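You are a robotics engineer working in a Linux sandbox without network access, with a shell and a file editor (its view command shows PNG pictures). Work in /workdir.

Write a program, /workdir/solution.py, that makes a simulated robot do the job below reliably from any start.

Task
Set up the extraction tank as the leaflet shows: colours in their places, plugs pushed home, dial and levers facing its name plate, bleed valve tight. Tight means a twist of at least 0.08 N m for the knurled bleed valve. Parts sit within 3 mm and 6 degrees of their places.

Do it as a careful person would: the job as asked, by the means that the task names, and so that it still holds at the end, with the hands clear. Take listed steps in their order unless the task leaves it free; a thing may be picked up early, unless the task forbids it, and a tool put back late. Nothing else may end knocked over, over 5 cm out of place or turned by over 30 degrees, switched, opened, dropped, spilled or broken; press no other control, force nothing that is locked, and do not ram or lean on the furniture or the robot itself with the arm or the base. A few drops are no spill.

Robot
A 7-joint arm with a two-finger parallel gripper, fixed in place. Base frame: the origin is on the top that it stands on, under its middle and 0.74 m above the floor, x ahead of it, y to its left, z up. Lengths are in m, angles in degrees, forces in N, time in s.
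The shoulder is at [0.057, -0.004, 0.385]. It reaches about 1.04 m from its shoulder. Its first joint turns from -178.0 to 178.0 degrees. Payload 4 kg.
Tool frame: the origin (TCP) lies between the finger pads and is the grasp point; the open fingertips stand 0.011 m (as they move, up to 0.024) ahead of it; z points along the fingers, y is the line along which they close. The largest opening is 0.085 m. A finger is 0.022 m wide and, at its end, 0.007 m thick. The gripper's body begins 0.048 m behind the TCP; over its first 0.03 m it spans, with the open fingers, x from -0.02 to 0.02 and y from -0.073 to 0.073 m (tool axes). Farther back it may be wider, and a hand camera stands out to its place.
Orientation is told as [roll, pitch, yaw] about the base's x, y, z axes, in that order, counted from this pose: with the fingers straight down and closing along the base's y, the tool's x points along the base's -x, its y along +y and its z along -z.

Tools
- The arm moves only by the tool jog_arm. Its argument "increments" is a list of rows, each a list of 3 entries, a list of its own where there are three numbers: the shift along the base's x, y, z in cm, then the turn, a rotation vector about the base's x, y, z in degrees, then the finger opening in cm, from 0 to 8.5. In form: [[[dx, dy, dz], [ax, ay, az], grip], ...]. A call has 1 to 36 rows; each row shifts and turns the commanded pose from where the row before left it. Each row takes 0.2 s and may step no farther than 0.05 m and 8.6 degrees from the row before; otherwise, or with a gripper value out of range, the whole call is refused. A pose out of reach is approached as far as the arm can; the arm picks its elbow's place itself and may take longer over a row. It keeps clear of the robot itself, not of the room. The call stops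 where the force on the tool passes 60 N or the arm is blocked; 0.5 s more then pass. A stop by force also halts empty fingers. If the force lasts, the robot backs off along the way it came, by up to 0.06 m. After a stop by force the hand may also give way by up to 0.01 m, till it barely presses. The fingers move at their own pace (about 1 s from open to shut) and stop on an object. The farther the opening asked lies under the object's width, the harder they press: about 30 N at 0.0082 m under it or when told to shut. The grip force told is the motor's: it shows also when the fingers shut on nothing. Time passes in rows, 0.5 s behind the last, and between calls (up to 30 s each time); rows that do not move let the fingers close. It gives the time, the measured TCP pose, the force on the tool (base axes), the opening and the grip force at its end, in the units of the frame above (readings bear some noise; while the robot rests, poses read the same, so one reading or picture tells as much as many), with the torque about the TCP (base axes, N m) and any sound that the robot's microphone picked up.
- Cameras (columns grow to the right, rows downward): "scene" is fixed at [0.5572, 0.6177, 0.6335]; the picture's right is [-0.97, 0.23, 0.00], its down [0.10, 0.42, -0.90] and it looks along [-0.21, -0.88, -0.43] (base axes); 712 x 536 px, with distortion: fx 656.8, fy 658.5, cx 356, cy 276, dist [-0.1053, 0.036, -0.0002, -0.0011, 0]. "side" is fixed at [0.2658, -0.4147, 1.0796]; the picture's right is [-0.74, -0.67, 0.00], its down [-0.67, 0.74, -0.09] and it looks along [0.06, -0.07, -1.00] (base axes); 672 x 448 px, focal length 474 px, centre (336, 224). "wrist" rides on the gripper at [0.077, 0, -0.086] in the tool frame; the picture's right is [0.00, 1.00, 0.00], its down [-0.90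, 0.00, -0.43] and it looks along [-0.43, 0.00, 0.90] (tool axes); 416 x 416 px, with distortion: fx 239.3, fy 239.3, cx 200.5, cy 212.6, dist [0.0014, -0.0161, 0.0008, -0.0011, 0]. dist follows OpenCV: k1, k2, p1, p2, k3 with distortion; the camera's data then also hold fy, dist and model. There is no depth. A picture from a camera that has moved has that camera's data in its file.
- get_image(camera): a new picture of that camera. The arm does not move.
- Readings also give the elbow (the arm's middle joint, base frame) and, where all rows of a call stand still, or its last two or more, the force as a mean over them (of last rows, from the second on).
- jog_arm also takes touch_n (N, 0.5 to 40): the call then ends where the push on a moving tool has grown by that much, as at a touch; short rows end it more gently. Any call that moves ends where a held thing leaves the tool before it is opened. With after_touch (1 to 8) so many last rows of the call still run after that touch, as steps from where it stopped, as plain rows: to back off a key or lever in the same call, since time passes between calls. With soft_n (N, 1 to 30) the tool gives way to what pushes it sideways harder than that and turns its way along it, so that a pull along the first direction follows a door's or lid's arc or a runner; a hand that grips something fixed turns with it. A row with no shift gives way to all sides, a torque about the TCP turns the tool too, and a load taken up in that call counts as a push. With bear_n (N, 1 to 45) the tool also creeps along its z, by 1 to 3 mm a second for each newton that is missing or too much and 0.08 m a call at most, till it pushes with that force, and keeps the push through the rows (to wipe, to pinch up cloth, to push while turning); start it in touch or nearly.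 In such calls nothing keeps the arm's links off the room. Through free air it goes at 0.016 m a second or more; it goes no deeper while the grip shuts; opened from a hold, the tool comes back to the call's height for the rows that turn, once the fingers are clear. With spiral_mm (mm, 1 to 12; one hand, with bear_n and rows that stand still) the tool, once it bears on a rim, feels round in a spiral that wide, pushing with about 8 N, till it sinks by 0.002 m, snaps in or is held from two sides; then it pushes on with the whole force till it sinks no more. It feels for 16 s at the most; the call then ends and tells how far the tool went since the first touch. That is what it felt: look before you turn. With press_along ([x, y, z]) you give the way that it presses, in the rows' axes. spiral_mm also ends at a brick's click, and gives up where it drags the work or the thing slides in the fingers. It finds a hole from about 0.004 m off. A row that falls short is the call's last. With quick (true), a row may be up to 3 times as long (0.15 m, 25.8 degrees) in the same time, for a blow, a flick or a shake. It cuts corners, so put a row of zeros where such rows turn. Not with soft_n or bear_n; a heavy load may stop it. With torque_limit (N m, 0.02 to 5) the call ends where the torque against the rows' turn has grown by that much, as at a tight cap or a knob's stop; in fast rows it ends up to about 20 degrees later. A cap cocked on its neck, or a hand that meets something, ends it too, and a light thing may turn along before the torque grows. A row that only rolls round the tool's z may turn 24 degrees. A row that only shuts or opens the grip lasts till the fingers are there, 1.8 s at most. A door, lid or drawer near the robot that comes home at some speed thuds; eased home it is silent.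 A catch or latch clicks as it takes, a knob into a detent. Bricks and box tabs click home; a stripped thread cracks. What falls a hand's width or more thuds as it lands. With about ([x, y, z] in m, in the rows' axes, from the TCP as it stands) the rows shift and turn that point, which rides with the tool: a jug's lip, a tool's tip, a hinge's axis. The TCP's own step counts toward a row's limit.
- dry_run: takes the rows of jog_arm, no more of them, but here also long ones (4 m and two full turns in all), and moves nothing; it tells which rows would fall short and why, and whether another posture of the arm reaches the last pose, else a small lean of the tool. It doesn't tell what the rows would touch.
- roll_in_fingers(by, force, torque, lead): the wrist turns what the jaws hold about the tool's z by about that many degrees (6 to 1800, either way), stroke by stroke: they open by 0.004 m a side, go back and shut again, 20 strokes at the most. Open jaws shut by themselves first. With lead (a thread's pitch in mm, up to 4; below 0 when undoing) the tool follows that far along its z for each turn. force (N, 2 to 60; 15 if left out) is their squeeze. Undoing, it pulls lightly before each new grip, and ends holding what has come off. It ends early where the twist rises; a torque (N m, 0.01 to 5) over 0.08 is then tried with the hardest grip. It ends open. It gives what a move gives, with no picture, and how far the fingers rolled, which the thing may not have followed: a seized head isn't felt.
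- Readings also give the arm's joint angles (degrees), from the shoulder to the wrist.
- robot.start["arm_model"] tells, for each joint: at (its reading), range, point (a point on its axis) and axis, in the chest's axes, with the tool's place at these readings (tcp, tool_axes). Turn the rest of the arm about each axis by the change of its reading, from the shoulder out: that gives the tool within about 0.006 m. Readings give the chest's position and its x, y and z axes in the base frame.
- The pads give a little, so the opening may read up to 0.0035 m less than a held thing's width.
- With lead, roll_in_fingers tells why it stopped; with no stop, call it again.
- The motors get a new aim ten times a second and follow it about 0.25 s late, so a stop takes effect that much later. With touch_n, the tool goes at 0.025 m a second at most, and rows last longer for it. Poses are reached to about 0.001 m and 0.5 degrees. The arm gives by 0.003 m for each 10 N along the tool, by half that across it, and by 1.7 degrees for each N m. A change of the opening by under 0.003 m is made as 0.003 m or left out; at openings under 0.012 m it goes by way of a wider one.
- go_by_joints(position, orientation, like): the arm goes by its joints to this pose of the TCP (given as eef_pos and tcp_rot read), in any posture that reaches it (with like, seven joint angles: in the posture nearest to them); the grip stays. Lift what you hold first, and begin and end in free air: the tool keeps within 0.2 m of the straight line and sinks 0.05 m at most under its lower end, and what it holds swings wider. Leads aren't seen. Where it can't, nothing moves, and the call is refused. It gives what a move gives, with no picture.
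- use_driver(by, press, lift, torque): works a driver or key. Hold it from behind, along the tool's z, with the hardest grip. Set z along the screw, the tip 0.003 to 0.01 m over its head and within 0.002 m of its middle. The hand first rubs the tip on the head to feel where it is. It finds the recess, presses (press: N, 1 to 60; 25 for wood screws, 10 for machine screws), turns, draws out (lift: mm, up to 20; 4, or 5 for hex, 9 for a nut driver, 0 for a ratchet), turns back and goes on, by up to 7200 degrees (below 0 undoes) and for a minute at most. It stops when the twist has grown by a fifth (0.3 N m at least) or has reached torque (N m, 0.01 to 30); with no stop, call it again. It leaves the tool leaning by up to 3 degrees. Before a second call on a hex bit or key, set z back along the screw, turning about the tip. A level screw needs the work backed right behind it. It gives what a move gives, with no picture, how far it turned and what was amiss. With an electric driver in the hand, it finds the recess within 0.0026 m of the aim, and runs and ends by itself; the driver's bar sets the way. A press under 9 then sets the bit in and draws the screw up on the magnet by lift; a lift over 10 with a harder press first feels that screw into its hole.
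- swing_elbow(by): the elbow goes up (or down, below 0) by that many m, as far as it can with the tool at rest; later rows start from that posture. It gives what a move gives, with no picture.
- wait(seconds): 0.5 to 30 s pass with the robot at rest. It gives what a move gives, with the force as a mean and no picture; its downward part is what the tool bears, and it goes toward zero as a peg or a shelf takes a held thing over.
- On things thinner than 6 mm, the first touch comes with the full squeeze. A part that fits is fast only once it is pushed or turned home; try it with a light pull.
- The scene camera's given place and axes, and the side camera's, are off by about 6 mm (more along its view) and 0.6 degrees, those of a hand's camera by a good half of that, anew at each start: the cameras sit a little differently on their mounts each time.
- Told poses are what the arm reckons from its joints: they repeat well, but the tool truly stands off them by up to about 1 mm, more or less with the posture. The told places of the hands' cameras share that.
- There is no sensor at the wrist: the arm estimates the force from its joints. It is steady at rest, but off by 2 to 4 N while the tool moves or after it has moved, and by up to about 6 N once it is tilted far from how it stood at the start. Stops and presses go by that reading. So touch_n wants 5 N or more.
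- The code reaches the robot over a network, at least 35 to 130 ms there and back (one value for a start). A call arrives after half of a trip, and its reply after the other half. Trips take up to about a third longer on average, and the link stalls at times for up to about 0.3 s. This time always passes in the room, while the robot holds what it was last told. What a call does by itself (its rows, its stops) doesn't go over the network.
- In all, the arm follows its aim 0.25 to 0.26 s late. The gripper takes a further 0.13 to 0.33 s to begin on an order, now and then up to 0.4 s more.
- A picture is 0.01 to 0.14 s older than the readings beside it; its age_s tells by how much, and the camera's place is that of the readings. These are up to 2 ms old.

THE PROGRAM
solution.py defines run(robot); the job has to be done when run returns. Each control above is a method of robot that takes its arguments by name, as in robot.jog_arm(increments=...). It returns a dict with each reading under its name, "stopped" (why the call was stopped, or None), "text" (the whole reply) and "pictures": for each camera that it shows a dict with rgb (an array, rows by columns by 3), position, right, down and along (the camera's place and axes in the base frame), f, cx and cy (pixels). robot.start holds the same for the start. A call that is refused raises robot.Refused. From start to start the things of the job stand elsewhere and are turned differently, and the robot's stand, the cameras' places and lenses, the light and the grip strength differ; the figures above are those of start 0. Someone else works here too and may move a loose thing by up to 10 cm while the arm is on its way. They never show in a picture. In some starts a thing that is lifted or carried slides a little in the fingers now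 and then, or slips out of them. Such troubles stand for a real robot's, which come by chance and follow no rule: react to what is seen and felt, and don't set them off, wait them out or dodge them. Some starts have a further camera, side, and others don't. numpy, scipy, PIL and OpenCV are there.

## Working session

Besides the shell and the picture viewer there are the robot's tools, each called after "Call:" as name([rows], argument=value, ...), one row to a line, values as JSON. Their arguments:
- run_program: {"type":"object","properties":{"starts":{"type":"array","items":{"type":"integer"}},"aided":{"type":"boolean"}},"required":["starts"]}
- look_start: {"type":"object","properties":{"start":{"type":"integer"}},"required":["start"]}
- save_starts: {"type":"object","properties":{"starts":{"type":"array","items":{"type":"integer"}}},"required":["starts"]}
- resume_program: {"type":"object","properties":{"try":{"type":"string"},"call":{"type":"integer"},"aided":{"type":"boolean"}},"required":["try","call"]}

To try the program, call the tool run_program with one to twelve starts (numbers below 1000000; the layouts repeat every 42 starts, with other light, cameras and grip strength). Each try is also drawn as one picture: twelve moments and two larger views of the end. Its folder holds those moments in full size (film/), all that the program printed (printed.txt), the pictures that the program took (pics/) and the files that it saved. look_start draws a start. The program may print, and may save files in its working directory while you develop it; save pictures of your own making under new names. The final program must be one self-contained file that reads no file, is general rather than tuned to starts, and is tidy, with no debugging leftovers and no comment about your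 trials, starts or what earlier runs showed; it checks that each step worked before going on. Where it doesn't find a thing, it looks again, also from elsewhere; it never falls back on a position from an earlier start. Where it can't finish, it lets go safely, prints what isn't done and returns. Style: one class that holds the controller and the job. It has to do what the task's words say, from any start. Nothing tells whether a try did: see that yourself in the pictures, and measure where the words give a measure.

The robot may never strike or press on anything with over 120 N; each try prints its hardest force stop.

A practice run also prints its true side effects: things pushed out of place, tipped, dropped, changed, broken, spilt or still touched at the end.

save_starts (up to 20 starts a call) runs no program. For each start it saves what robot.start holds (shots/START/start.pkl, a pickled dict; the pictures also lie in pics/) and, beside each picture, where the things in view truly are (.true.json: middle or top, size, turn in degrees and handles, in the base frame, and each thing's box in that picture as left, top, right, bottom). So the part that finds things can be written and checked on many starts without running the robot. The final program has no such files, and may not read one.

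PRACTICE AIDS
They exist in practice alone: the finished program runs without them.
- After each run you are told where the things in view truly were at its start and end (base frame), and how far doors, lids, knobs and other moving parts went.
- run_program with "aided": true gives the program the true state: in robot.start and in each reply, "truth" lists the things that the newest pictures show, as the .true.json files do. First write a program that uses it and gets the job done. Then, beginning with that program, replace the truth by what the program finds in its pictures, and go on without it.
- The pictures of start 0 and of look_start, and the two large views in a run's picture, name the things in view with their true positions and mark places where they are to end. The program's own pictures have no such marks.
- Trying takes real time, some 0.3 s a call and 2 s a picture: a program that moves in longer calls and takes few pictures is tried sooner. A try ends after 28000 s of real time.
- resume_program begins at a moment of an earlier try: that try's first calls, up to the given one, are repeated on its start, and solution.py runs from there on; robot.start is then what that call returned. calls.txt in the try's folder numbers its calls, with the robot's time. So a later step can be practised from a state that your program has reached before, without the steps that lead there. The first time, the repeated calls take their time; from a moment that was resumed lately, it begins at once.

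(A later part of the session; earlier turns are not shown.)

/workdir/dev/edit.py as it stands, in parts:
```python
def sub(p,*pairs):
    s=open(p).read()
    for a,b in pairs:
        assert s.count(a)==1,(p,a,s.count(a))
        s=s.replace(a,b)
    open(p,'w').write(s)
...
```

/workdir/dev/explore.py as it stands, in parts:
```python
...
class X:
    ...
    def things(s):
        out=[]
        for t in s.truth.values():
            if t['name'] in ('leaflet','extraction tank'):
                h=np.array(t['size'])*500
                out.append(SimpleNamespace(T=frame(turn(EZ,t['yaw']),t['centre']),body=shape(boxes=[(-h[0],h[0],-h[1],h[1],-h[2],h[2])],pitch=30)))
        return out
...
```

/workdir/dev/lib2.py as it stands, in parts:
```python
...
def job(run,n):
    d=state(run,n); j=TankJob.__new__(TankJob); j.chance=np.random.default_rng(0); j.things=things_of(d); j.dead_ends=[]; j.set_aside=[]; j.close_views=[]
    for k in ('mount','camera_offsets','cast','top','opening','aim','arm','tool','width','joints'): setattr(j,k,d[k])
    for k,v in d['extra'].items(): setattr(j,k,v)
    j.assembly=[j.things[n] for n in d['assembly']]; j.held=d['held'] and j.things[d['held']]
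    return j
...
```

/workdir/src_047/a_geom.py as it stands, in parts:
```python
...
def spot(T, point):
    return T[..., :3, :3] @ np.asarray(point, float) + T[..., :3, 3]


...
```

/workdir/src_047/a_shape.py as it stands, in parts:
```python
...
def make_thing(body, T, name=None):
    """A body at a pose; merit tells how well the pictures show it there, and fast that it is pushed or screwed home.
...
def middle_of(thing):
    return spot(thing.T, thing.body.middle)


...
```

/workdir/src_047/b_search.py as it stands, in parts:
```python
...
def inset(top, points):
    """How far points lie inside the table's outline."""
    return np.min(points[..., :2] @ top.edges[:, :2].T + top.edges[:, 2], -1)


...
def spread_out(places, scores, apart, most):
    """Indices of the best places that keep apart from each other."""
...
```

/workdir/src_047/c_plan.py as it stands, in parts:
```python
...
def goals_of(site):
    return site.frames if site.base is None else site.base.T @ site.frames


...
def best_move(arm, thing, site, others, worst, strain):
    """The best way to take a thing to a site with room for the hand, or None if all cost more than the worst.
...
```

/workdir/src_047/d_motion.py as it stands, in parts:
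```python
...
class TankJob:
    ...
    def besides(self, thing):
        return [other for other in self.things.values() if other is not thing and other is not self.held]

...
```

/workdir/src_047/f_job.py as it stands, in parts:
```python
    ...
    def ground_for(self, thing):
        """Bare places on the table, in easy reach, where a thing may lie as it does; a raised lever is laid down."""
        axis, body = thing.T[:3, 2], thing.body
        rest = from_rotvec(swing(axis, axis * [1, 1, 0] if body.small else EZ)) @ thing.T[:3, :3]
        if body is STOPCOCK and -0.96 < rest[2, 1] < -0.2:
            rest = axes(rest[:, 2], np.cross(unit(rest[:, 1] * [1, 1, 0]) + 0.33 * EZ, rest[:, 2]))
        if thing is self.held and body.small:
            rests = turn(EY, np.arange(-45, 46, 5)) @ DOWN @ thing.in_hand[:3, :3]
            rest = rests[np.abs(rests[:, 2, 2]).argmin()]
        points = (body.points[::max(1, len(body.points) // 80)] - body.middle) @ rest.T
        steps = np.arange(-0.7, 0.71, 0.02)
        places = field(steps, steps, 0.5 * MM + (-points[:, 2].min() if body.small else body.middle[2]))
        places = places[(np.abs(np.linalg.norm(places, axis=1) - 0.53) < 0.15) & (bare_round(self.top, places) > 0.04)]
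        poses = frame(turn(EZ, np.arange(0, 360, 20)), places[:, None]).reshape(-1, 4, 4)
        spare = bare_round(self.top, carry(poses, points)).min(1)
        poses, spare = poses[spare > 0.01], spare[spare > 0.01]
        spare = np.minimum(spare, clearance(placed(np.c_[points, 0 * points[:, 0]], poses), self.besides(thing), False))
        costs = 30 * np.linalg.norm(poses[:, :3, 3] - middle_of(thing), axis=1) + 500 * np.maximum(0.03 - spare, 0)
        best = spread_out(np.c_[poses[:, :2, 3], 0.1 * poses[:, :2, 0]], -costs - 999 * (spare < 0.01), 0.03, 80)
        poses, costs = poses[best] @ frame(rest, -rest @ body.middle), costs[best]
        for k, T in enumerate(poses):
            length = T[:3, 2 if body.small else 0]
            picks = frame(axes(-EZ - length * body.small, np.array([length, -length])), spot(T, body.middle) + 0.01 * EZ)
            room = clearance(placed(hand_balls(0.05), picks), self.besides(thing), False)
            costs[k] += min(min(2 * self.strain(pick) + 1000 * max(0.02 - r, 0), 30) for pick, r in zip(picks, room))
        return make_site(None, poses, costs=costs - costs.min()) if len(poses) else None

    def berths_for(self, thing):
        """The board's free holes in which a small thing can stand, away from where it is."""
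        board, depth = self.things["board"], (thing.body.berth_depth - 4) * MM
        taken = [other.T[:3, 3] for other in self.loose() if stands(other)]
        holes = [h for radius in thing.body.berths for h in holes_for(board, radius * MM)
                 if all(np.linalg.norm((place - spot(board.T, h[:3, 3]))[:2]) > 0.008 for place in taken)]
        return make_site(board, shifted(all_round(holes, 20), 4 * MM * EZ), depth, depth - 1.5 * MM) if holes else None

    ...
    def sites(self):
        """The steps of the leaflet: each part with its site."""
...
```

View /workdir/dev/m.png

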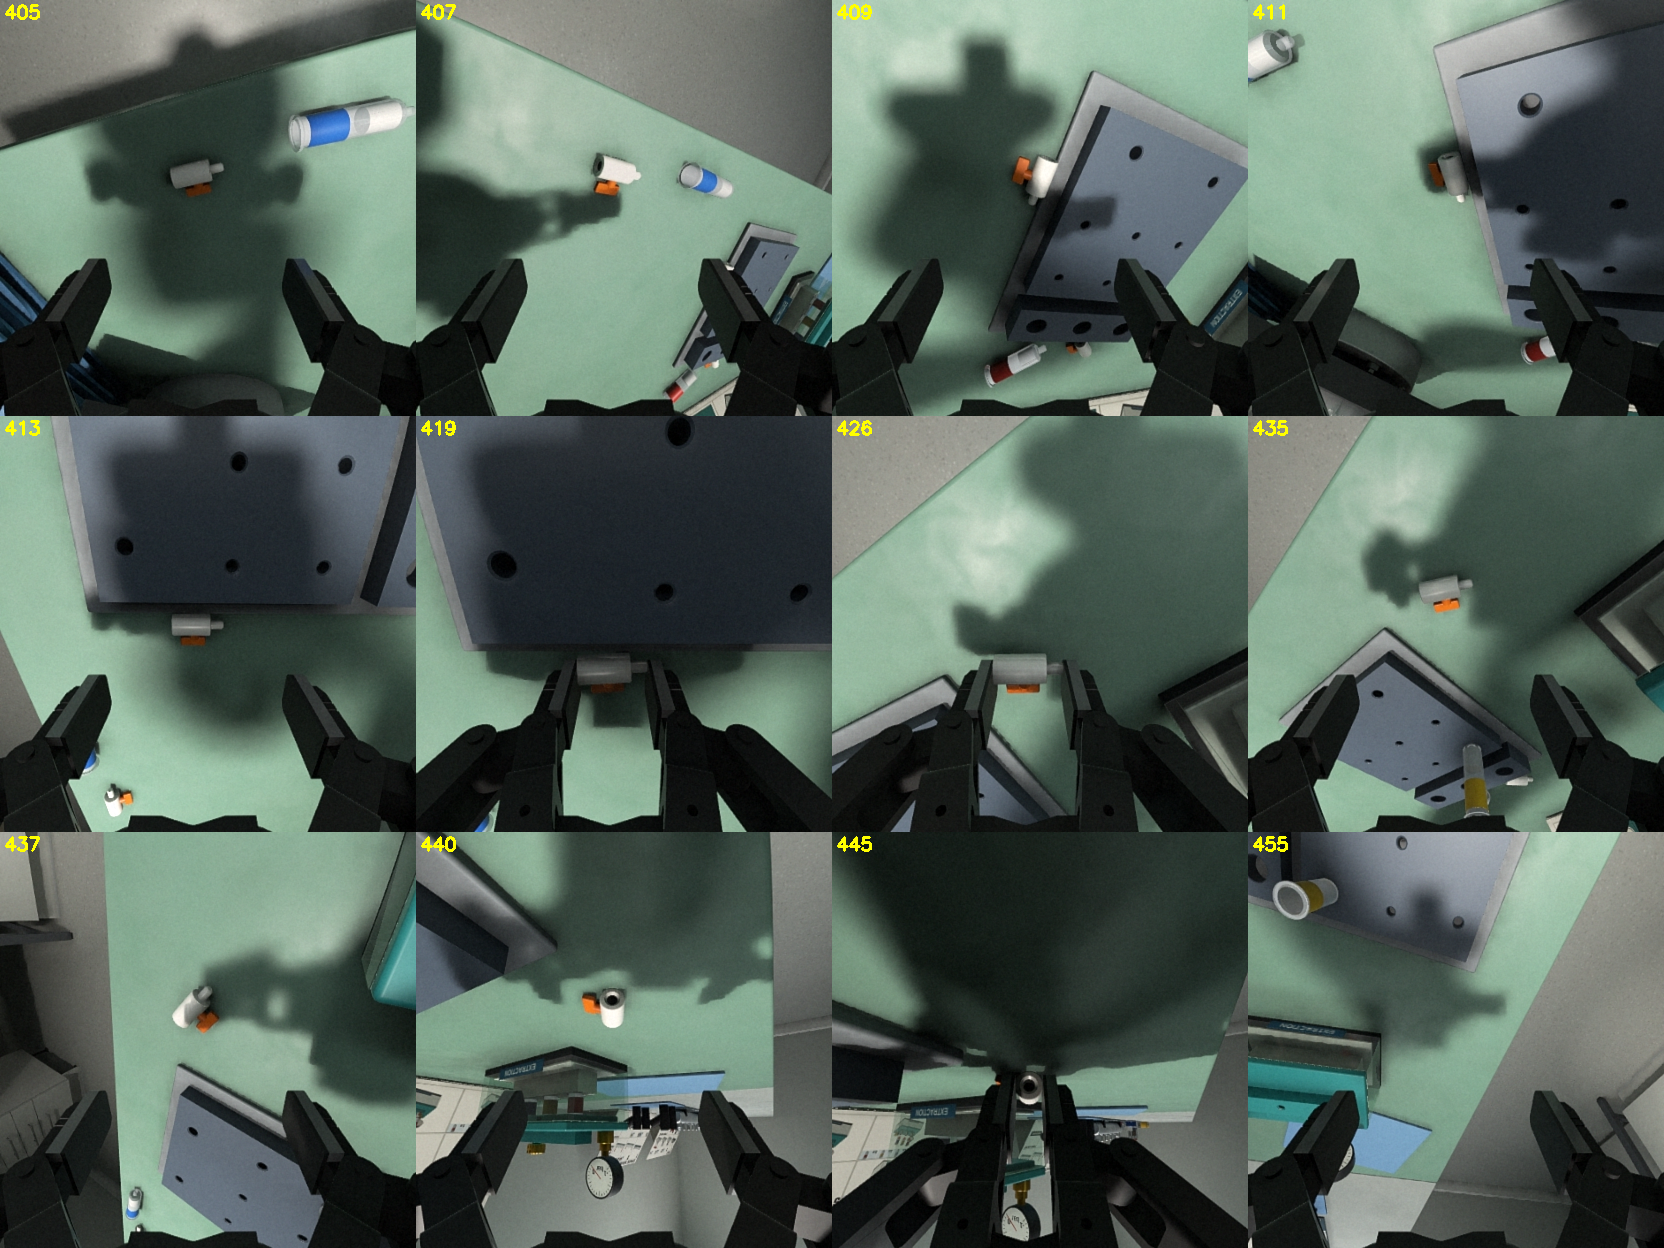

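```bash
cd /workdir; python - <<'E'
import cv2,numpy as np
t=[]
for i,(u,v) in ((440,(196,172)),(445,(198,258))):
    im=cv2.imread(f'runs/047_start21011/pics/{i}_wrist.png')[v-50:v+50,u-50:u+50]; im=(255*(im/255.)**0.55).astype(np.uint8); t.append(cv2.resize(im,(600,600),interpolation=cv2.INTER_CUBIC))
cv2.imwrite('dev/m.png',np.hstack(t))
E
ls runs/047_start21011/film; grep -h "choose stopcock" runs/039*/log.txt runs/04[016]*/log.txt | sed 's/stopcock [123]//; s/cost [0-9.]*//; s/tip.*//; s/cam.//' | awk '{print $2,$3,$4,$5}' | sed 's/pick[0-9]*//; s/place[0-9]*//' | sort | uniq -c; grep -c "left the tool" runs/039*/log.txt runs/04[016]*/log.txt | grep -v ":0"; grep -h -B14 "left the tool" runs/039*/log.txt runs/04[016]*/log.txt | grep "choose\|left the" | cut -c1-210
```

```text
00_0s.png
01_45s.png
02_111s.png
03_161s.png
04_214s.png
05_293s.png
06_373s.png
07_466s.png
08_605s.png
09_837s.png
10_1039s.png
11_1232s.png
     56 -> board w14.9 
      4 -> board w26.4 
     15 -> ground w14.9 
      2 -> ground w26.4 
     48 -> ground w35.0 
    108 -> lid w14.9 
     12 flat -> board w26.0
     22 flat -> ground w26.0
runs/039_start143/log.txt:2
runs/039_start160/log.txt:2
runs/039_start163/log.txt:1
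runs/040_start171/log.txt:3
runs/040_start174/log.txt:1
runs/040_start178/log.txt:1
runs/041_start187/log.txt:1
runs/041_start193/log.txt:2
runs/041_start197/log.txt:1
 choose valve  -> lid cost 7.0 w25.4 pick2 place0 cam+ tip [-0.  -0.  15.5]
    335 752s jog_ [ 0.9 -0.  23. ]  p [546.2  78.3  65.8] F [ 0.7 -1.2 -0.2] M [ 0. 19. -5.] w16.0 g0 stop 1: the held thing left the tool
 choose stopcock 2  -> board cost 42.4 w14.9 pick45 place46 cam+ tip [ 0.3  0.1 28.1]
    523 1232s go_b   p [535.5   8.7 104.5] F [ 0.5 -1.2  0.1] M [-17.  27.  11.] w5.7 g0 stopped: the held thing left the tool
 choose valve  -> lid cost 7.2 w25.4 pick3 place0 cam- tip [ 0.   0.  15.5]
    531 967s go_b   p [506.9 -39.4 217.3] F [-2.5 -4.3  1.3] M [ 50. -22.  -6.] w16.1 g0 heard: thud stopped: the held thing left the tool
 choose stopcock 2  -> lid cost 48.8 w14.9 pick30 place60 cam+ tip [ 0.8  0.3 26. ]
    717 1397s jog_ [  0.    0.  141.6]  p [ 560.8 -332.3  146. ] F [-1.5  0.1  3.1] M [ 23. -22.   0.] w6.6 g0 stop 5: the held thing left the tool
 choose stopcock 2  -> ground cost 13.2 w14.9 pick47 place45 cam- tip [ 0.2  0.  28.4]
    547 1123s jog_ [  0.   0. -16.] touch=8 p [551.2 408.   38.6] F [1.3 0.3 0.8] M [-28. -15.  -8.] w4.0 g0 stop 7: the held thing left the tool
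 choose lid  -> tank cost 9.1 w26.0 pick16 place15 cam+ tip [ 7.7 -0.  22. ]
    217 477s jog_ [ 0.1 -0.1 23. ]  p [ 742.9 -425.2   87. ] F [ 0.6 -0.3  1.8] M [ 0. 23.  3.] w16.5 g0 stop 2: the held thing left the tool
 choose stopcock 1 flat -> board cost 22.8 w26.0 pick45 place44 cam- tip [-0.7 -6.1 16.3]
    342 837s go_b   p [420.3 -36.2  80.3] F [-0.4 -0.5  0.4] M [18. 33.  7.] w17.2 g0 stopped: the held thing left the tool
    397 976s jog_ [ 0.  0. -5.]  p [ 617.8 -245.5  149.8] F [0.4 0.4 1.6] M [6. 4. 7.] w6.4 g1 stop 3: the held thing left the tool
 choose lid  -> tank cost 17.7 w26.0 pick25 place25 cam+ tip [-0.4  0.  22.1]
    250 516s go_b   p [ 739.3 -396.6  154.8] F [ 0.6 -1.8 -0.7] M [ 43.   8. -13.] w17.3 g0 stopped: the held thing left the tool
 choose gauge  -> ground cost 32.4 w41.4 pick17 place18 cam- tip [ 2.  -6.1 50.8]
    256 565s go_b   p [585.2  39.6  69.8] F [-0.4  1.   1.2] M [-25.   8. -10.] w32.4 g0 stopped: the held thing left the tool
 choose gauge  -> board cost 30.7 w41.4 pick45 place50 cam+ tip [ 3.2 -2.1 38.9]
    257 704s jog_ [  0.   0. 108.]  p [109.2 275.6 124.8] F [-0.1 -1.7 -1.3] M [-5. -5.  8.] w32.4 g0 stop 4: the held thing left the tool
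 choose rack  -> ground cost 11.9 w32.0 pick35 place35 cam+ tip [ 0.6 -0.  16.2]
    44 142s go_b   p [842.7 373.6  77.3] F [-0.9 -1.1 -1.1] M [25.  5.  8.] w22.7 g0 stopped: the held thing left the tool
 choose rack  -> tank cost 11.1 w32.0 pick0 place0 cam+ tip [ 4.   0.  23.5]
    100 277s go_b   p [585.9 347.8 145.3] F [-1.9 -3.   1. ] M [ 73. -25.   9.] w22.7 g0 stopped: the held thing left the tool
 choose stopcock 1 flat -> board cost 25.9 w26.0 pick45 place40 cam+ tip [ 1.  -5.6 20.1]
    461 1097s go_b   p [504.7 -16.2 102.1] F [-0.5  2.1 -0.6] M [-15. -21.  37.] w15.2 g0 heard: thud stopped: the held thing left the tool
```

View /workdir/dev/m.png

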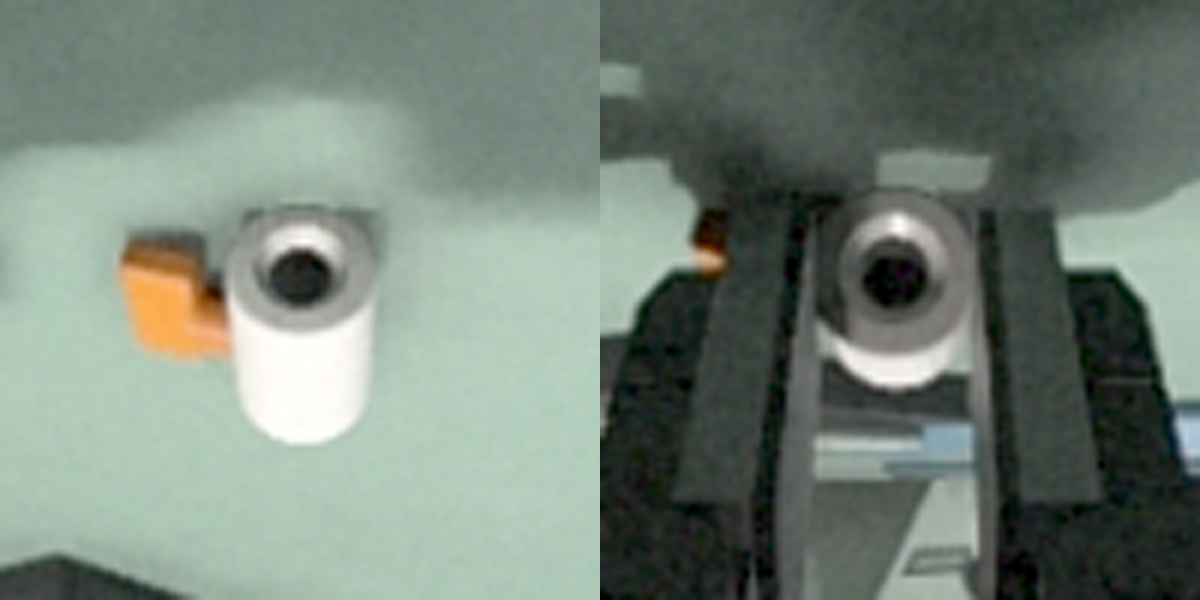

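```bash
cd /workdir; python - <<'E'
exec(open('dev/edit.py').read())
sub('src/f_job.py',
 ('''        """Bare places on the table, in easy reach, where a thing may lie as it does; a raised lever is laid down."""
''','''        """Bare places on the table, in easy reach and well in from its edge, where a thing may lie as it does.

        A raised lever is laid down.
        """
'''),
 ('''        best = spread_out(np.c_[poses[:, :2, 3]''','''        costs += EDGE_COST * np.maximum(0.15 - inset(self.top, poses[:, :3, 3]), 0) * body.small
        best = spread_out(np.c_[poses[:, :2, 3]'''))
E
cat > dev/t62.py <<'E'
exec(open('/workdir/dev/lib2.py').read())
import re
from multiprocessing import Pool
def cases(run):
    out=[]; n=None
    for l in open(f'runs/{run}/log.txt'):
        m=re.match(r'SNAP (\d+) locate',l)
        if m: n=int(m.group(1))
        m=re.match(r' choose (.+?) +(flat )?-> ground',l)
        if m and n and m.group(1) not in ('rack','lid'): out.append((run,n,m.group(1))); n=None
    return out
def one(c):
    global EDGE_COST
    run,n,name=c; j=job(run,n); th=j.things[name]; r=[]
    if j.held: return None
    for EDGE_COST in (0,150):
        g=j.ground_for(th); m=g and (best_move(j.arm,th,g,j.besides(th),45,j.strain) or best_move(j.arm,th,g,j.besides(th),80,j.strain))
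        if not m: r+=[np.nan]*4; continue
        T=goals_of(m.site)[m.goal]; p=spot(T,th.body.middle)
        t2=make_thing(th.body,T,name); j.things[name]=t2; site=j.sites()[name]; k=None
        for s,w in ((site,30),(j.berths_for(t2),42),(site,60),(j.berths_for(t2),80)):
            k=s and best_move(j.arm,t2,s,j.besides(t2),w,j.strain)
            if k: break
        j.things[name]=th
        r+=[inset(j.top,p[None])[0]*100,m.cost,np.linalg.norm(p-middle_of(th))*100,k.cost if k else np.nan]
    return c,r
if __name__=='__main__':
    C=[c for r in sorted(glob.glob('runs/039*')+glob.glob('runs/04[01]*')) for c in cases(os.path.basename(r))]; print(len(C)); C=C[::3]; t0=time.time(); R=[]
    with Pool(2) as p:
        for x in p.imap_unordered(one,C):
            if x: R.append(x); print(x[0],np.round(x[1]).tolist(),flush=True)
            if time.time()-t0>170: break
    A=np.array([r for c,r in R]); print(np.nanmean(A,0).round(1),np.isnan(A).sum(0))
E
export OMP_NUM_THREADS=1 OPENBLAS_NUM_THREADS=1; timeout 260 python dev/t62.py
```

```text
117
('039_start127', 448, 'stopcock 1') [6.0, 47.0, 20.0, 40.0, 27.0, 47.0, 28.0, 41.0]
('039_start133', 323, 'stopcock 1') [22.0, 13.0, 14.0, 46.0, 22.0, 13.0, 14.0, 46.0]
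('039_start130', 140, 'yellow tube') [29.0, 26.0, 14.0, 15.0, 29.0, 26.0, 14.0, 15.0]
('039_start137', 307, 'blue cartridge') [5.0, 19.0, 21.0, 13.0, 32.0, 17.0, 33.0, 13.0]
('039_start137', 368, 'stopcock 1') [10.0, 31.0, 25.0, 41.0, 15.0, 30.0, 24.0, 41.0]
('039_start139', 335, 'stopcock 1') [6.0, 25.0, 8.0, 33.0, 15.0, 25.0, 22.0, 33.0]
('039_start143', 606, 'stopcock 3') [17.0, 45.0, 22.0, 41.0, 17.0, 45.0, 22.0, 41.0]
('039_start147', 424, 'stopcock 1') [26.0, 9.0, 0.0, 40.0, 26.0, 9.0, 0.0, 40.0]
('039_start147', 578, 'stopcock 2') [5.0, 6.0, 0.0, 31.0, 10.0, 7.0, 4.0, 30.0]
('039_start160', 650, 'stopcock 2') [31.0, 13.0, 26.0, 33.0, 31.0, 13.0, 26.0, 33.0]
('039_start160', 800, 'stopcock 3') [6.0, 47.0, 17.0, 47.0, 20.0, 44.0, 32.0, 46.0]
('039_start161', 193, 'blue tube') [24.0, 9.0, 25.0, 18.0, 24.0, 9.0, 25.0, 18.0]
('039_start162', 456, 'stopcock 3') [24.0, 32.0, 6.0, 43.0, 24.0, 32.0, 6.0, 43.0]
('039_start163', 458, 'stopcock 2') [12.0, 16.0, 26.0, 46.0, 18.0, 15.0, 29.0, 47.0]
('040_start173', 237, 'gauge') [5.0, 31.0, 24.0, 25.0, 17.0, 31.0, 17.0, 28.0]
('040_start170', 324, 'stopcock 1') [5.0, 31.0, 8.0, 46.0, 15.0, 31.0, 22.0, 46.0]
('040_start174', 82, 'red tube') [27.0, 4.0, 9.0, 25.0, 27.0, 4.0, 9.0, 25.0]
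('040_start176', 433, 'stopcock 2') [6.0, 26.0, 11.0, 37.0, 18.0, 30.0, 27.0, 36.0]
('040_start178', 231, 'gauge') [9.0, 33.0, 12.0, 25.0, 15.0, 33.0, 13.0, 26.0]
('040_start177', 278, 'stopcock 1') [8.0, 32.0, 20.0, 58.0, 30.0, 28.0, 30.0, 58.0]
('040_start180', 348, 'stopcock 1') [5.0, 31.0, 23.0, 42.0, 29.0, 32.0, 27.0, 44.0]
('040_start178', 383, 'stopcock 1') [6.0, 31.0, 19.0, 43.0, 12.0, 32.0, 19.0, 43.0]
('040_start180', 479, 'stopcock 2') [5.0, 40.0, 24.0, 41.0, 29.0, 43.0, 34.0, 43.0]
('040_start182', 439, 'stopcock 2') [24.0, 41.0, 12.0, 42.0, 24.0, 41.0, 12.0, 42.0]
('040_start184', 323, 'stopcock 2') [5.0, 46.0, 11.0, 43.0, 18.0, 61.0, 36.0, 54.0]
('040_start183', 453, 'stopcock 3') [22.0, 34.0, 17.0, 39.0, 22.0, 34.0, 17.0, 39.0]
('041_start187', 273, 'gauge') [13.0, 21.0, 19.0, 25.0, 15.0, 21.0, 18.0, 26.0]
('040_start195', 296, 'stopcock 1') [6.0, 36.0, 15.0, 37.0, 16.0, 38.0, 26.0, 35.0]
('041_start188', 375, 'stopcock 1') [9.0, 29.0, 27.0, 58.0, 21.0, 31.0, 30.0, 57.0]
('041_start191', 213, 'gauge') [8.0, 36.0, 11.0, 27.0, 16.0, 36.0, 39.0, 33.0]
('041_start191', 661, 'red cartridge') [5.0, 10.0, 33.0, 13.0, 16.0, 8.0, 40.0, 13.0]
('041_start190', 481, 'stopcock 2') [7.0, 49.0, 7.0, 34.0, 24.0, 46.0, 41.0, 32.0]
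('041_start196', 231, 'gauge') [10.0, 34.0, 17.0, 24.0, 18.0, 36.0, 26.0, 26.0]
('041_start192', 551, 'stopcock 3') [8.0, 31.0, 16.0, 41.0, 21.0, 32.0, 36.0, 41.0]
('041_start196', 510, 'stopcock 3') [16.0, 67.0, 19.0, 34.0, 16.0, 67.0, 19.0, 34.0]
('041_start198', 531, 'stopcock 3') [6.0, 26.0, 10.0, 55.0, 12.0, 29.0, 16.0, 55.0]
[12.2 29.3 16.4 36.1 20.5 29.9 23.1 36.7] [0 0 0 0 0 0 0 0]
```

```bash
cd /workdir; sed -i 's/costs += EDGE_COST \* np.maximum/costs += 150 * np.maximum/' src/f_job.py; cat src/*.py > solution.py; python -c "
import solution; print(solution.run)"; grep -n "EDGE_COST\|open(\|pickle" solution.py; awk 'length>124' solution.py; diff final_047.py solution.py; md5sum solution.py; cp solution.py final_048.py
```

```text
<function run at 0x7ffa58017b00>
1821c1821,1824
<         """Bare places on the table, in easy reach, where a thing may lie as it does; a raised lever is laid down."""
---
>         """Bare places on the table, in easy reach and well in from its edge, where a thing may lie as it does.
> 
>         A raised lever is laid down.
>         """
1837a1841
>         costs += 150 * np.maximum(0.15 - inset(self.top, poses[:, :3, 3]), 0) * body.small
eb4c2520a28939b2cfc05badc64a2350  solution.py
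```

Call:
run_program(starts=[29411,31515,33616,35717,37818,39919,42020,44121,46222,48323], aided=false)

```text
start 29411: the program ran to its end; ended at 1596 s after 803 calls; force stops 0; side effects: none; picture: runs/048_start29411/film.png
truly, at the start (base frame, m): extraction tank middle [0.585, -0.312, 0.036], turned -130.0 degrees; white tube rack middle [0.861, -0.387, 0.021], turned 121.0 degrees; teal tank lid middle [0.723, -0.447, 0.021], turned 120.0 degrees; red collection tube middle [0.331, -0.183, 0.009], turned 130.0 degrees; yellow collection tube middle [0.263, -0.104, 0.025], turned -142.0 degrees; blue collection tube middle [0.327, -0.083, 0.031], turned 146.0 degrees; vacuum gauge middle [0.535, -0.059, 0.043], turned 132.0 degrees; knurled bleed valve middle [0.482, 0.0, 0.024], turned 132.0 degrees; white stopcock middle [0.359, -0.209, 0.006], turned 175.0 degrees; red sorbent cartridge middle [0.297, -0.165, 0.01], turned 86.0 degrees; white stopcock middle [0.412, 0.016, 0.006], turned 132.0 degrees; yellow sorbent cartridge middle [0.458, -0.142, 0.047], turned 132.0 degrees; white stopcock middle [0.382, -0.01, 0.006], turned -56.0 degrees; blue sorbent cartridge middle [0.456, 0.047, 0.014], turned 114.0 degrees; cartridge board middle [0.445, -0.086, 0.012], turned 132.0 degrees
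truly, at the end (base frame, m): extraction tank middle [0.585, -0.312, 0.036], turned -130.0 degrees; white tube rack middle [0.585, -0.311, 0.025], turned -130.0 degrees; teal tank lid middle [0.585, -0.312, 0.08], turned -130.0 degrees; red collection tube middle [0.615, -0.276, 0.039], turned -45.0 degrees; yellow collection tube middle [0.586, -0.311, 0.039], turned -136.0 degrees; blue collection tube middle [0.556, -0.347, 0.039], turned 142.0 degrees; vacuum gauge middle [0.653, -0.283, 0.118], turned -130.0 degrees; knurled bleed valve middle [0.568, -0.384, 0.099], turned 143.0 degrees; white stopcock middle [0.581, -0.308, 0.104], turned -132.0 degrees; red sorbent cartridge middle [0.615, -0.277, 0.148], turned 124.0 degrees; white stopcock middle [0.61, -0.273, 0.104], turned -129.0 degrees; yellow sorbent cartridge middle [0.585, -0.312, 0.148], turned 126.0 degrees; white stopcock middle [0.551, -0.343, 0.104], turned -129.0 degrees; blue sorbent cartridge middle [0.556, -0.347, 0.147], turned 179.0 degrees; cartridge board middle [0.444, -0.087, 0.012], turned 132.0 degrees; leaflet middle [0.317, -0.487, 0.133], turned 139.0 degrees
The extraction tank is set up.

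start 31515: the program ran to its end; ended at 1436 s after 666 calls; force stops 0; side effects: none; picture: runs/048_start31515/film.png
truly, at the start (base frame, m): extraction tank middle [0.575, -0.115, 0.036], turned 154.0 degrees; white tube rack middle [0.797, -0.267, 0.021], turned 131.0 degrees; teal tank lid middle [0.728, -0.407, 0.021], turned 38.0 degrees; red collection tube middle [0.414, 0.169, 0.025], turned 73.0 degrees; yellow collection tube middle [0.325, -0.045, 0.009], turned -44.0 degrees; blue collection tube middle [0.283, 0.043, 0.025], turned 159.0 degrees; vacuum gauge middle [0.53, 0.092, 0.043], turned 135.0 degrees; knurled bleed valve middle [0.474, 0.149, 0.024], turned 135.0 degrees; white stopcock middle [0.546, 0.135, 0.01], turned 56.0 degrees; red sorbent cartridge middle [0.303, 0.0, 0.01], turned -114.0 degrees; white stopcock middle [0.388, -0.058, 0.008], turned -135.0 degrees; yellow sorbent cartridge middle [0.3, 0.129, 0.01], turned -46.0 degrees; white stopcock middle [0.404, 0.024, 0.028], turned 155.0 degrees; blue sorbent cartridge middle [0.476, 0.209, 0.014], turned -35.0 degrees; cartridge board middle [0.442, 0.06, 0.012], turned 135.0 degrees
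truly, at the end (base frame, m): extraction tank middle [0.576, -0.115, 0.036], turned 154.0 degrees; white tube rack middle [0.576, -0.115, 0.025], turned 154.0 degrees; teal tank lid middle [0.577, -0.115, 0.08], turned 154.0 degrees; red collection tube middle [0.617, -0.135, 0.039], turned 76.0 degrees; yellow collection tube middle [0.576, -0.116, 0.039], turned -8.0 degrees; blue collection tube middle [0.534, -0.096, 0.039], turned 165.0 degrees; vacuum gauge middle [0.622, -0.173, 0.118], turned 154.0 degrees; knurled bleed valve middle [0.503, -0.115, 0.099], turned 142.0 degrees; white stopcock middle [0.579, -0.11, 0.104], turned 154.0 degrees; red sorbent cartridge middle [0.618, -0.135, 0.148], turned 35.0 degrees; white stopcock middle [0.538, -0.089, 0.104], turned 153.0 degrees; yellow sorbent cartridge middle [0.577, -0.115, 0.148], turned -86.0 degrees; white stopcock middle [0.621, -0.13, 0.104], turned 154.0 degrees; blue sorbent cartridge middle [0.535, -0.094, 0.148], turned -115.0 degrees; cartridge board middle [0.442, 0.06, 0.012], turned 135.0 degrees; leaflet middle [0.333, -0.312, 0.133], turned 119.0 degrees
The extraction tank is set up.

start 33616: the program ran to its end; ended at 1478 s after 681 calls; force stops 0; side effects: none; picture: runs/048_start33616/film.png
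truly, at the start (base frame, m): extraction tank middle [0.532, -0.238, 0.036], turned 58.0 degrees; white tube rack middle [0.819, -0.379, 0.021], turned 124.0 degrees; teal tank lid middle [0.756, -0.513, 0.021], turned -57.0 degrees; red collection tube middle [0.277, -0.098, 0.025], turned 3.0 degrees; yellow collection tube middle [0.337, -0.158, 0.025], turned -132.0 degrees; blue collection tube middle [0.362, -0.216, 0.009], turned 132.0 degrees; vacuum gauge middle [0.53, -0.049, 0.043], turned 135.0 degrees; knurled bleed valve middle [0.474, 0.007, 0.024], turned 135.0 degrees; white stopcock middle [0.395, 0.019, 0.006], turned -51.0 degrees; red sorbent cartridge middle [0.295, -0.069, 0.01], turned 175.0 degrees; white stopcock middle [0.413, 0.05, 0.006], turned 84.0 degrees; yellow sorbent cartridge middle [0.331, -0.02, 0.01], turned 139.0 degrees; white stopcock middle [0.42, -0.032, 0.029], turned -45.0 degrees; blue sorbent cartridge middle [0.345, -0.107, 0.042], turned 97.0 degrees; cartridge board middle [0.442, -0.081, 0.012], turned 135.0 degrees; leaflet middle [0.257, -0.444, 0.133], turned 144.0 degrees
truly, at the end (base frame, m): extraction tank middle [0.532, -0.238, 0.036], turned 58.0 degrees; white tube rack middle [0.532, -0.238, 0.025], turned 58.0 degrees; teal tank lid middle [0.533, -0.238, 0.08], turned 58.0 degrees; red collection tube middle [0.507, -0.276, 0.039], turned -14.0 degrees; yellow collection tube middle [0.531, -0.237, 0.039], turned -136.0 degrees; vacuum gauge middle [0.47, -0.277, 0.118], turned 58.0 degrees; knurled bleed valve middle [0.539, -0.164, 0.099], turned 145.0 degrees; white stopcock middle [0.562, -0.202, 0.104], turned 58.0 degrees; red sorbent cartridge middle [0.509, -0.277, 0.148], turned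 -50.0 degrees; white stopcock middle [0.514, -0.28, 0.104], turned 58.0 degrees; yellow sorbent cartridge middle [0.533, -0.238, 0.148], turned -22.0 degrees; white stopcock middle [0.538, -0.241, 0.104], turned 59.0 degrees; blue sorbent cartridge middle [0.558, -0.198, 0.148], turned 117.0 degrees; cartridge board middle [0.442, -0.081, 0.012], turned 135.0 degrees; lid board middle [0.765, -0.415, 0.003], turned 124.0 degrees; leaflet middle [0.257, -0.444, 0.133], turned 144.0 degrees
The extraction tank is set up.

start 35717: the program ran to its end; ended at 1744 s after 780 calls; force stops 0; side effects: none; picture: runs/048_start35717/film.png
truly, at the start (base frame, m): extraction tank middle [0.689, -0.146, 0.036], turned -23.0 degrees; white tube rack middle [0.927, -0.296, 0.021], turned 99.0 degrees; teal tank lid middle [0.812, -0.395, 0.021], turned 126.0 degrees; red collection tube middle [0.546, 0.164, 0.009], turned -14.0 degrees; yellow collection tube middle [0.371, 0.02, 0.009], turned 36.0 degrees; blue collection tube middle [0.488, -0.106, 0.031], turned 135.0 degrees; vacuum gauge middle [0.601, 0.021, 0.043], turned 135.0 degrees; knurled bleed valve middle [0.544, 0.078, 0.024], turned 135.0 degrees; white stopcock middle [0.471, 0.11, 0.006], turned 123.0 degrees; red sorbent cartridge middle [0.417, -0.108, 0.014], turned -173.0 degrees; white stopcock middle [0.446, 0.081, 0.006], turned 83.0 degrees; yellow sorbent cartridge middle [0.65, 0.051, 0.01], turned 36.0 degrees; white stopcock middle [0.442, -0.156, 0.006], turned 154.0 degrees; blue sorbent cartridge middle [0.361, -0.049, 0.014], turned 144.0 degrees; leaflet middle [0.369, -0.342, 0.133], turned 141.0 degrees; cartridge board middle [0.513, -0.011, 0.012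], turned 135.0 degrees
truly, at the end (base frame, m): extraction tank middle [0.69, -0.146, 0.036], turned -23.0 degrees; white tube rack middle [0.69, -0.145, 0.025], turned 157.0 degrees; teal tank lid middle [0.69, -0.146, 0.08], turned -23.0 degrees; red collection tube middle [0.648, -0.126, 0.039], turned -93.0 degrees; yellow collection tube middle [0.69, -0.145, 0.039], turned 67.0 degrees; blue collection tube middle [0.732, -0.163, 0.039], turned 136.0 degrees; vacuum gauge middle [0.642, -0.09, 0.118], turned -22.0 degrees; knurled bleed valve middle [0.764, -0.141, 0.099], turned 123.0 degrees; white stopcock middle [0.688, -0.152, 0.104], turned -23.0 degrees; red sorbent cartridge middle [0.648, -0.129, 0.148], turned -98.0 degrees; white stopcock middle [0.645, -0.134, 0.104], turned -22.0 degrees; yellow sorbent cartridge middle [0.69, -0.146, 0.148], turned -33.0 degrees; white stopcock middle [0.73, -0.169, 0.104], turned -23.0 degrees; blue sorbent cartridge middle [0.733, -0.164, 0.148], turned 134.0 degrees; lid board middle [0.874, -0.312, 0.003], turned 130.0 degrees; cartridge board middle [0.512, -0.011, 0.012], turned 135.0 degrees
The extraction tank is set up.

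start 37818: the program ran to its end; ended at 1436 s after 630 calls; force stops 0; side effects: none; picture: runs/048_start37818/film.png
truly, at the start (base frame, m): extraction tank middle [0.637, -0.236, 0.036], turned 18.0 degrees; white tube rack middle [0.871, -0.314, 0.021], turned 138.0 degrees; teal tank lid middle [0.816, -0.471, 0.021], turned 39.0 degrees; red collection tube middle [0.355, -0.133, 0.025], turned -177.0 degrees; yellow collection tube middle [0.319, -0.067, 0.025], turned -120.0 degrees; blue collection tube middle [0.399, 0.027, 0.025], turned 173.0 degrees; vacuum gauge middle [0.391, -0.173, 0.011], turned 139.0 degrees; knurled bleed valve middle [0.509, 0.043, 0.024], turned 135.0 degrees; white stopcock middle [0.526, -0.067, 0.029], turned -45.0 degrees; red sorbent cartridge middle [0.389, -0.039, 0.046], turned -68.0 degrees; white stopcock middle [0.491, -0.032, 0.029], turned -45.0 degrees; yellow sorbent cartridge middle [0.63, 0.049, 0.01], turned -129.0 degrees; white stopcock middle [0.471, 0.106, 0.006], turned 65.0 degrees; blue sorbent cartridge middle [0.458, -0.066, 0.047], turned 135.0 degrees; leaflet middle [0.426, -0.454, 0.133], turned 131.0 degrees
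truly, at the end (base frame, m): extraction tank middle [0.638, -0.236, 0.036], turned 18.0 degrees; white tube rack middle [0.638, -0.234, 0.025], turned -162.0 degrees; teal tank lid middle [0.639, -0.236, 0.08], turned 18.0 degrees; red collection tube middle [0.595, -0.248, 0.039], turned 180.0 degrees; yellow collection tube middle [0.638, -0.234, 0.039], turned -118.0 degrees; blue collection tube middle [0.683, -0.22, 0.039], turned 173.0 degrees; vacuum gauge middle [0.566, -0.225, 0.118], turned 18.0 degrees; knurled bleed valve middle [0.691, -0.184, 0.099], turned 137.0 degrees; white stopcock middle [0.597, -0.256, 0.104], turned 19.0 degrees; red sorbent cartridge middle [0.595, -0.251, 0.148], turned 177.0 degrees; white stopcock middle [0.64, -0.242, 0.104], turned 18.0 degrees; yellow sorbent cartridge middle [0.639, -0.237, 0.148], turned -22.0 degrees; white stopcock middle [0.684, -0.228, 0.104], turned 18.0 degrees; blue sorbent cartridge middle [0.683, -0.222, 0.148], turned 134.0 degrees; leaflet middle [0.426, -0.454, 0.133], turned 131.0 degrees; lid board middle [0.827, -0.362, 0.003], turned 138.0 degrees
The extraction tank is set up.

start 39919: the program ran to its end; ended at 1486 s after 654 calls; force stops 0; side effects: none; picture: runs/048_start39919/film.png
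truly, at the start (base frame, m): extraction tank middle [0.492, 0.348, 0.036], turned 94.0 degrees; white tube rack middle [0.801, 0.463, 0.021], turned 167.0 degrees; teal tank lid middle [0.848, 0.309, 0.021], turned 1.0 degrees; red collection tube middle [0.371, 0.256, 0.025], turned -94.0 degrees; yellow collection tube middle [0.27, 0.32, 0.031], turned 180.0 degrees; blue collection tube middle [0.306, 0.269, 0.025], turned 173.0 degrees; vacuum gauge middle [0.216, 0.256, 0.01], turned -130.0 degrees; knurled bleed valve middle [0.28, 0.49, 0.024], turned -180.0 degrees; white stopcock middle [0.37, 0.424, 0.029], turned 0.0 degrees; red sorbent cartridge middle [0.21, 0.356, 0.01], turned -174.0 degrees; white stopcock middle [0.318, 0.317, 0.026], turned -33.0 degrees; yellow sorbent cartridge middle [0.374, 0.588, 0.01], turned -107.0 degrees; white stopcock middle [0.212, 0.455, 0.006], turned -139.0 degrees; blue sorbent cartridge middle [0.193, 0.403, 0.01], turned 151.0 degrees; cartridge board middle [0.32, 0.405, 0.012], turned -180.0 degrees
truly, at the end (base frame, m): extraction tank middle [0.492, 0.348, 0.036], turned 94.0 degrees; white tube rack middle [0.492, 0.348, 0.025], turned 94.0 degrees; teal tank lid middle [0.493, 0.349, 0.08], turned 94.0 degrees; red collection tube middle [0.495, 0.303, 0.039], turned -88.0 degrees; yellow collection tube middle [0.492, 0.348, 0.039], turned 175.0 degrees; blue collection tube middle [0.49, 0.394, 0.039], turned 173.0 degrees; vacuum gauge middle [0.465, 0.281, 0.118], turned 94.0 degrees; knurled bleed valve middle [0.455, 0.412, 0.099], turned -174.0 degrees; white stopcock middle [0.495, 0.395, 0.104], turned 94.0 degrees; red sorbent cartridge middle [0.496, 0.303, 0.147], turned -159.0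 degrees; white stopcock middle [0.499, 0.349, 0.104], turned 95.0 degrees; yellow sorbent cartridge middle [0.493, 0.349, 0.148], turned -144.0 degrees; white stopcock middle [0.502, 0.303, 0.104], turned 94.0 degrees; blue sorbent cartridge middle [0.49, 0.395, 0.148], turned 136.0 degrees; leaflet middle [0.485, 0.023, 0.133], turned 164.0 degrees; lid board middle [0.786, 0.4, 0.003], turned 167.0 degrees
The extraction tank is set up.

start 42020: the program ran to its end; ended at 1621 s after 700 calls; force stops 0; side effects: none; picture: runs/048_start42020/film.png
truly, at the start (base frame, m): extraction tank middle [0.206, -0.602, 0.036], turned -179.0 degrees; white tube rack middle [0.259, -0.799, 0.021], turned 94.0 degrees; teal tank lid middle [0.139, -0.808, 0.021], turned 94.0 degrees; red collection tube middle [0.049, -0.369, 0.009], turned 91.0 degrees; yellow collection tube middle [0.285, -0.21, 0.025], turned -14.0 degrees; blue collection tube middle [0.055, -0.223, 0.025], turned 131.0 degrees; vacuum gauge middle [0.16, -0.214, 0.013], turned 76.0 degrees; knurled bleed valve middle [0.29, -0.28, 0.024], turned 90.0 degrees; white stopcock middle [0.327, -0.36, 0.008], turned 0.0 degrees; red sorbent cartridge middle [0.056, -0.273, 0.012], turned 129.0 degrees; white stopcock middle [0.224, -0.32, 0.029], turned -90.0 degrees; yellow sorbent cartridge middle [0.177, -0.37, 0.047], turned 90.0 degrees; white stopcock middle [0.216, -0.199, 0.006], turned 60.0 degrees; blue sorbent cartridge middle [0.05, -0.335, 0.01], turned -132.0 degrees; leaflet middle [-0.189, -0.432, 0.133], turned 99.0 degrees
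truly, at the end (base frame, m): extraction tank middle [0.206, -0.603, 0.036], turned -179.0 degrees; white tube rack middle [0.206, -0.602, 0.025], turned 1.0 degrees; teal tank lid middle [0.206, -0.602, 0.08], turned -179.0 degrees; red collection tube middle [0.252, -0.602, 0.039], turned 62.0 degrees; yellow collection tube middle [0.207, -0.603, 0.039], turned -18.0 degrees; blue collection tube middle [0.16, -0.604, 0.039], turned 116.0 degrees; vacuum gauge middle [0.273, -0.634, 0.118], turned -179.0 degrees; knurled bleed valve middle [0.141, -0.636, 0.099], turned 92.0 degrees; white stopcock middle [0.252, -0.595, 0.104], turned -179.0 degrees; red sorbent cartridge middle [0.252, -0.601, 0.148], turned 131.0 degrees; white stopcock middle [0.16, -0.597, 0.104], turned -179.0 degrees; yellow sorbent cartridge middle [0.206, -0.602, 0.147], turned 90.0 degrees; white stopcock middle [0.206, -0.596, 0.104], turned -176.0 degrees; blue sorbent cartridge middle [0.161, -0.603, 0.148], turned 98.0 degrees; cartridge board middle [0.205, -0.32, 0.012], turned 90.0 degrees; lid board middle [0.194, -0.804, 0.003], turned 94.0 degrees
The extraction tank is set up.

start 44121: the program ran to its end; ended at 1768 s after 773 calls; force stops 0; side effects: none; picture: runs/048_start44121/film.png
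truly, at the start (base frame, m): extraction tank middle [0.564, -0.224, 0.036], turned 167.0 degrees; white tube rack middle [0.805, -0.319, 0.021], turned 133.0 degrees; teal tank lid middle [0.717, -0.402, 0.021], turned 133.0 degrees; red collection tube middle [0.346, -0.106, 0.031], turned 135.0 degrees; yellow collection tube middle [0.261, -0.111, 0.009], turned 136.0 degrees; blue collection tube middle [0.382, -0.141, 0.031], turned 135.0 degrees; vacuum gauge middle [0.551, 0.024, 0.017], turned -129.0 degrees; knurled bleed valve middle [0.438, 0.042, 0.024], turned 135.0 degrees; white stopcock middle [0.326, -0.149, 0.009], turned -95.0 degrees; red sorbent cartridge middle [0.297, 0.006, 0.012], turned 106.0 degrees; white stopcock middle [0.385, -0.071, 0.029], turned -17.0 degrees; yellow sorbent cartridge middle [0.215, -0.017, 0.01], turned 120.0 degrees; white stopcock middle [0.401, 0.085, 0.008], turned 102.0 degrees; blue sorbent cartridge middle [0.335, -0.184, 0.01], turned 157.0 degrees; cartridge board middle [0.407, -0.046, 0.012], turned 135.0 degrees; leaflet middle [0.33, -0.437, 0.133], turned 128.0 degrees
truly, at the end (base frame, m): extraction tank middle [0.564, -0.224, 0.036], turned 167.0 degrees; white tube rack middle [0.564, -0.223, 0.025], turned 167.0 degrees; teal tank lid middle [0.565, -0.223, 0.08], turned 167.0 degrees; red collection tube middle [0.609, -0.233, 0.039], turned 141.0 degrees; yellow collection tube middle [0.564, -0.224, 0.039], turned 142.0 degrees; blue collection tube middle [0.519, -0.213, 0.039], turned 131.0 degrees; vacuum gauge middle [0.622, -0.27, 0.118], turned 167.0 degrees; knurled bleed valve middle [0.493, -0.24, 0.099], turned 140.0 degrees; white stopcock middle [0.611, -0.228, 0.104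], turned 167.0 degrees; red sorbent cartridge middle [0.61, -0.233, 0.148], turned 107.0 degrees; white stopcock middle [0.566, -0.217, 0.104], turned 167.0 degrees; yellow sorbent cartridge middle [0.565, -0.222, 0.148], turned -88.0 degrees; white stopcock middle [0.521, -0.207, 0.104], turned 167.0 degrees; blue sorbent cartridge middle [0.52, -0.213, 0.148], turned 107.0 degrees; cartridge board middle [0.407, -0.046, 0.012], turned 135.0 degrees; lid board middle [0.757, -0.364, 0.003], turned 133.0 degrees
The extraction tank is set up.

start 46222: the program ran to its end; ended at 1528 s after 691 calls; force stops 0; side effects: none; picture: runs/048_start46222/film.png
truly, at the start (base frame, m): extraction tank middle [0.513, -0.203, 0.036], turned -143.0 degrees; white tube rack middle [0.842, -0.359, 0.021], turned 70.0 degrees; teal tank lid middle [0.687, -0.467, 0.021], turned -44.0 degrees; red collection tube middle [0.281, -0.128, 0.025], turned -7.0 degrees; yellow collection tube middle [0.225, -0.07, 0.025], turned -146.0 degrees; blue collection tube middle [0.382, -0.141, 0.031], turned 135.0 degrees; vacuum gauge middle [0.495, -0.014, 0.043], turned 135.0 degrees; knurled bleed valve middle [0.438, 0.043, 0.024], turned 135.0 degrees; white stopcock middle [0.363, 0.033, 0.008], turned 135.0 degrees; red sorbent cartridge middle [0.275, 0.032, 0.01], turned 108.0 degrees; white stopcock middle [0.338, -0.179, 0.006], turned -179.0 degrees; yellow sorbent cartridge middle [0.539, 0.044, 0.01], turned -125.0 degrees; white stopcock middle [0.416, 0.099, 0.008], turned 164.0 degrees; blue sorbent cartridge middle [0.34, -0.029, 0.03], turned -31.0 degrees; cartridge board middle [0.407, -0.046, 0.012], turned 135.0 degrees; lid board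 middle [0.736, -0.37, 0.003], turned 138.0 degrees
truly, at the end (base frame, m): extraction tank middle [0.513, -0.203, 0.036], turned -143.0 degrees; white tube rack middle [0.512, -0.202, 0.025], turned 37.0 degrees; teal tank lid middle [0.513, -0.203, 0.08], turned -143.0 degrees; red collection tube middle [0.548, -0.174, 0.039], turned 4.0 degrees; yellow collection tube middle [0.512, -0.202, 0.039], turned -147.0 degrees; blue collection tube middle [0.475, -0.23, 0.039], turned 141.0 degrees; vacuum gauge middle [0.585, -0.19, 0.118], turned -143.0 degrees; knurled bleed valve middle [0.479, -0.269, 0.099], turned 139.0 degrees; white stopcock middle [0.509, -0.199, 0.104], turned -143.0 degrees; red sorbent cartridge middle [0.55, -0.176, 0.148], turned 128.0 degrees; white stopcock middle [0.546, -0.171, 0.104], turned -144.0 degrees; yellow sorbent cartridge middle [0.513, -0.203, 0.148], turned -8.0 degrees; white stopcock middle [0.472, -0.226, 0.104], turned -142.0 degrees; blue sorbent cartridge middle [0.476, -0.231, 0.147], turned -3.0 degrees; cartridge board middle [0.405, -0.047, 0.012], turned 135.0 degrees; leaflet middle [0.286, -0.44, 0.133], turned 131.0 degrees
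The extraction tank is set up.

start 48323: the program ran to its end; ended at 1573 s after 729 calls; force stops 0; side effects: none; picture: runs/048_start48323/film.png
truly, at the start (base frame, m): extraction tank middle [0.519, -0.218, 0.036], turned 91.0 degrees; white tube rack middle [0.821, -0.378, 0.021], turned -15.0 degrees; teal tank lid middle [0.696, -0.468, 0.021], turned -55.0 degrees; red collection tube middle [0.302, 0.003, 0.025], turned 58.0 degrees; yellow collection tube middle [0.248, -0.052, 0.025], turned 14.0 degrees; blue collection tube middle [0.382, -0.141, 0.031], turned 135.0 degrees; vacuum gauge middle [0.363, 0.048, 0.014], turned -66.0 degrees; knurled bleed valve middle [0.438, 0.043, 0.024], turned 135.0 degrees; white stopcock middle [0.517, 0.034, 0.007], turned 92.0 degrees; red sorbent cartridge middle [0.247, -0.13, 0.01], turned 104.0 degrees; white stopcock middle [0.42, -0.032, 0.029], turned -45.0 degrees; yellow sorbent cartridge middle [0.357, -0.203, 0.01], turned -138.0 degrees; white stopcock middle [0.389, 0.088, 0.006], turned 45.0 degrees; blue sorbent cartridge middle [0.333, -0.146, 0.036], turned 144.0 degrees; cartridge board middle [0.407, -0.046, 0.012], turned 135.0 degrees
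truly, at the end (base frame, m): extraction tank middle [0.519, -0.218, 0.036], turned 91.0 degrees; white tube rack middle [0.519, -0.217, 0.025], turned -89.0 degrees; teal tank lid middle [0.519, -0.218, 0.08], turned 92.0 degrees; red collection tube middle [0.52, -0.263, 0.039], turned 85.0 degrees; yellow collection tube middle [0.519, -0.216, 0.039], turned -1.0 degrees; blue collection tube middle [0.518, -0.171, 0.039], turned 119.0 degrees; vacuum gauge middle [0.488, -0.285, 0.118], turned 91.0 degrees; knurled bleed valve middle [0.484, -0.153, 0.099], turned 140.0 degrees; white stopcock middle [0.526, -0.264, 0.104], turned 91.0 degrees; red sorbent cartridge middle [0.52, -0.264, 0.148], turned -119.0 degrees; white stopcock middle [0.523, -0.172, 0.104], turned 91.0 degrees; yellow sorbent cartridge middle [0.519, -0.218, 0.148], turned 11.0 degrees; white stopcock middle [0.525, -0.218, 0.104], turned 92.0 degrees; blue sorbent cartridge middle [0.518, -0.172, 0.148], turned 137.0 degrees; cartridge board middle [0.407, -0.046, 0.012], turned 135.0 degrees; lid board middle [0.736, -0.359, 0.003], turned 136.0 degrees
The extraction tank is set up.
```

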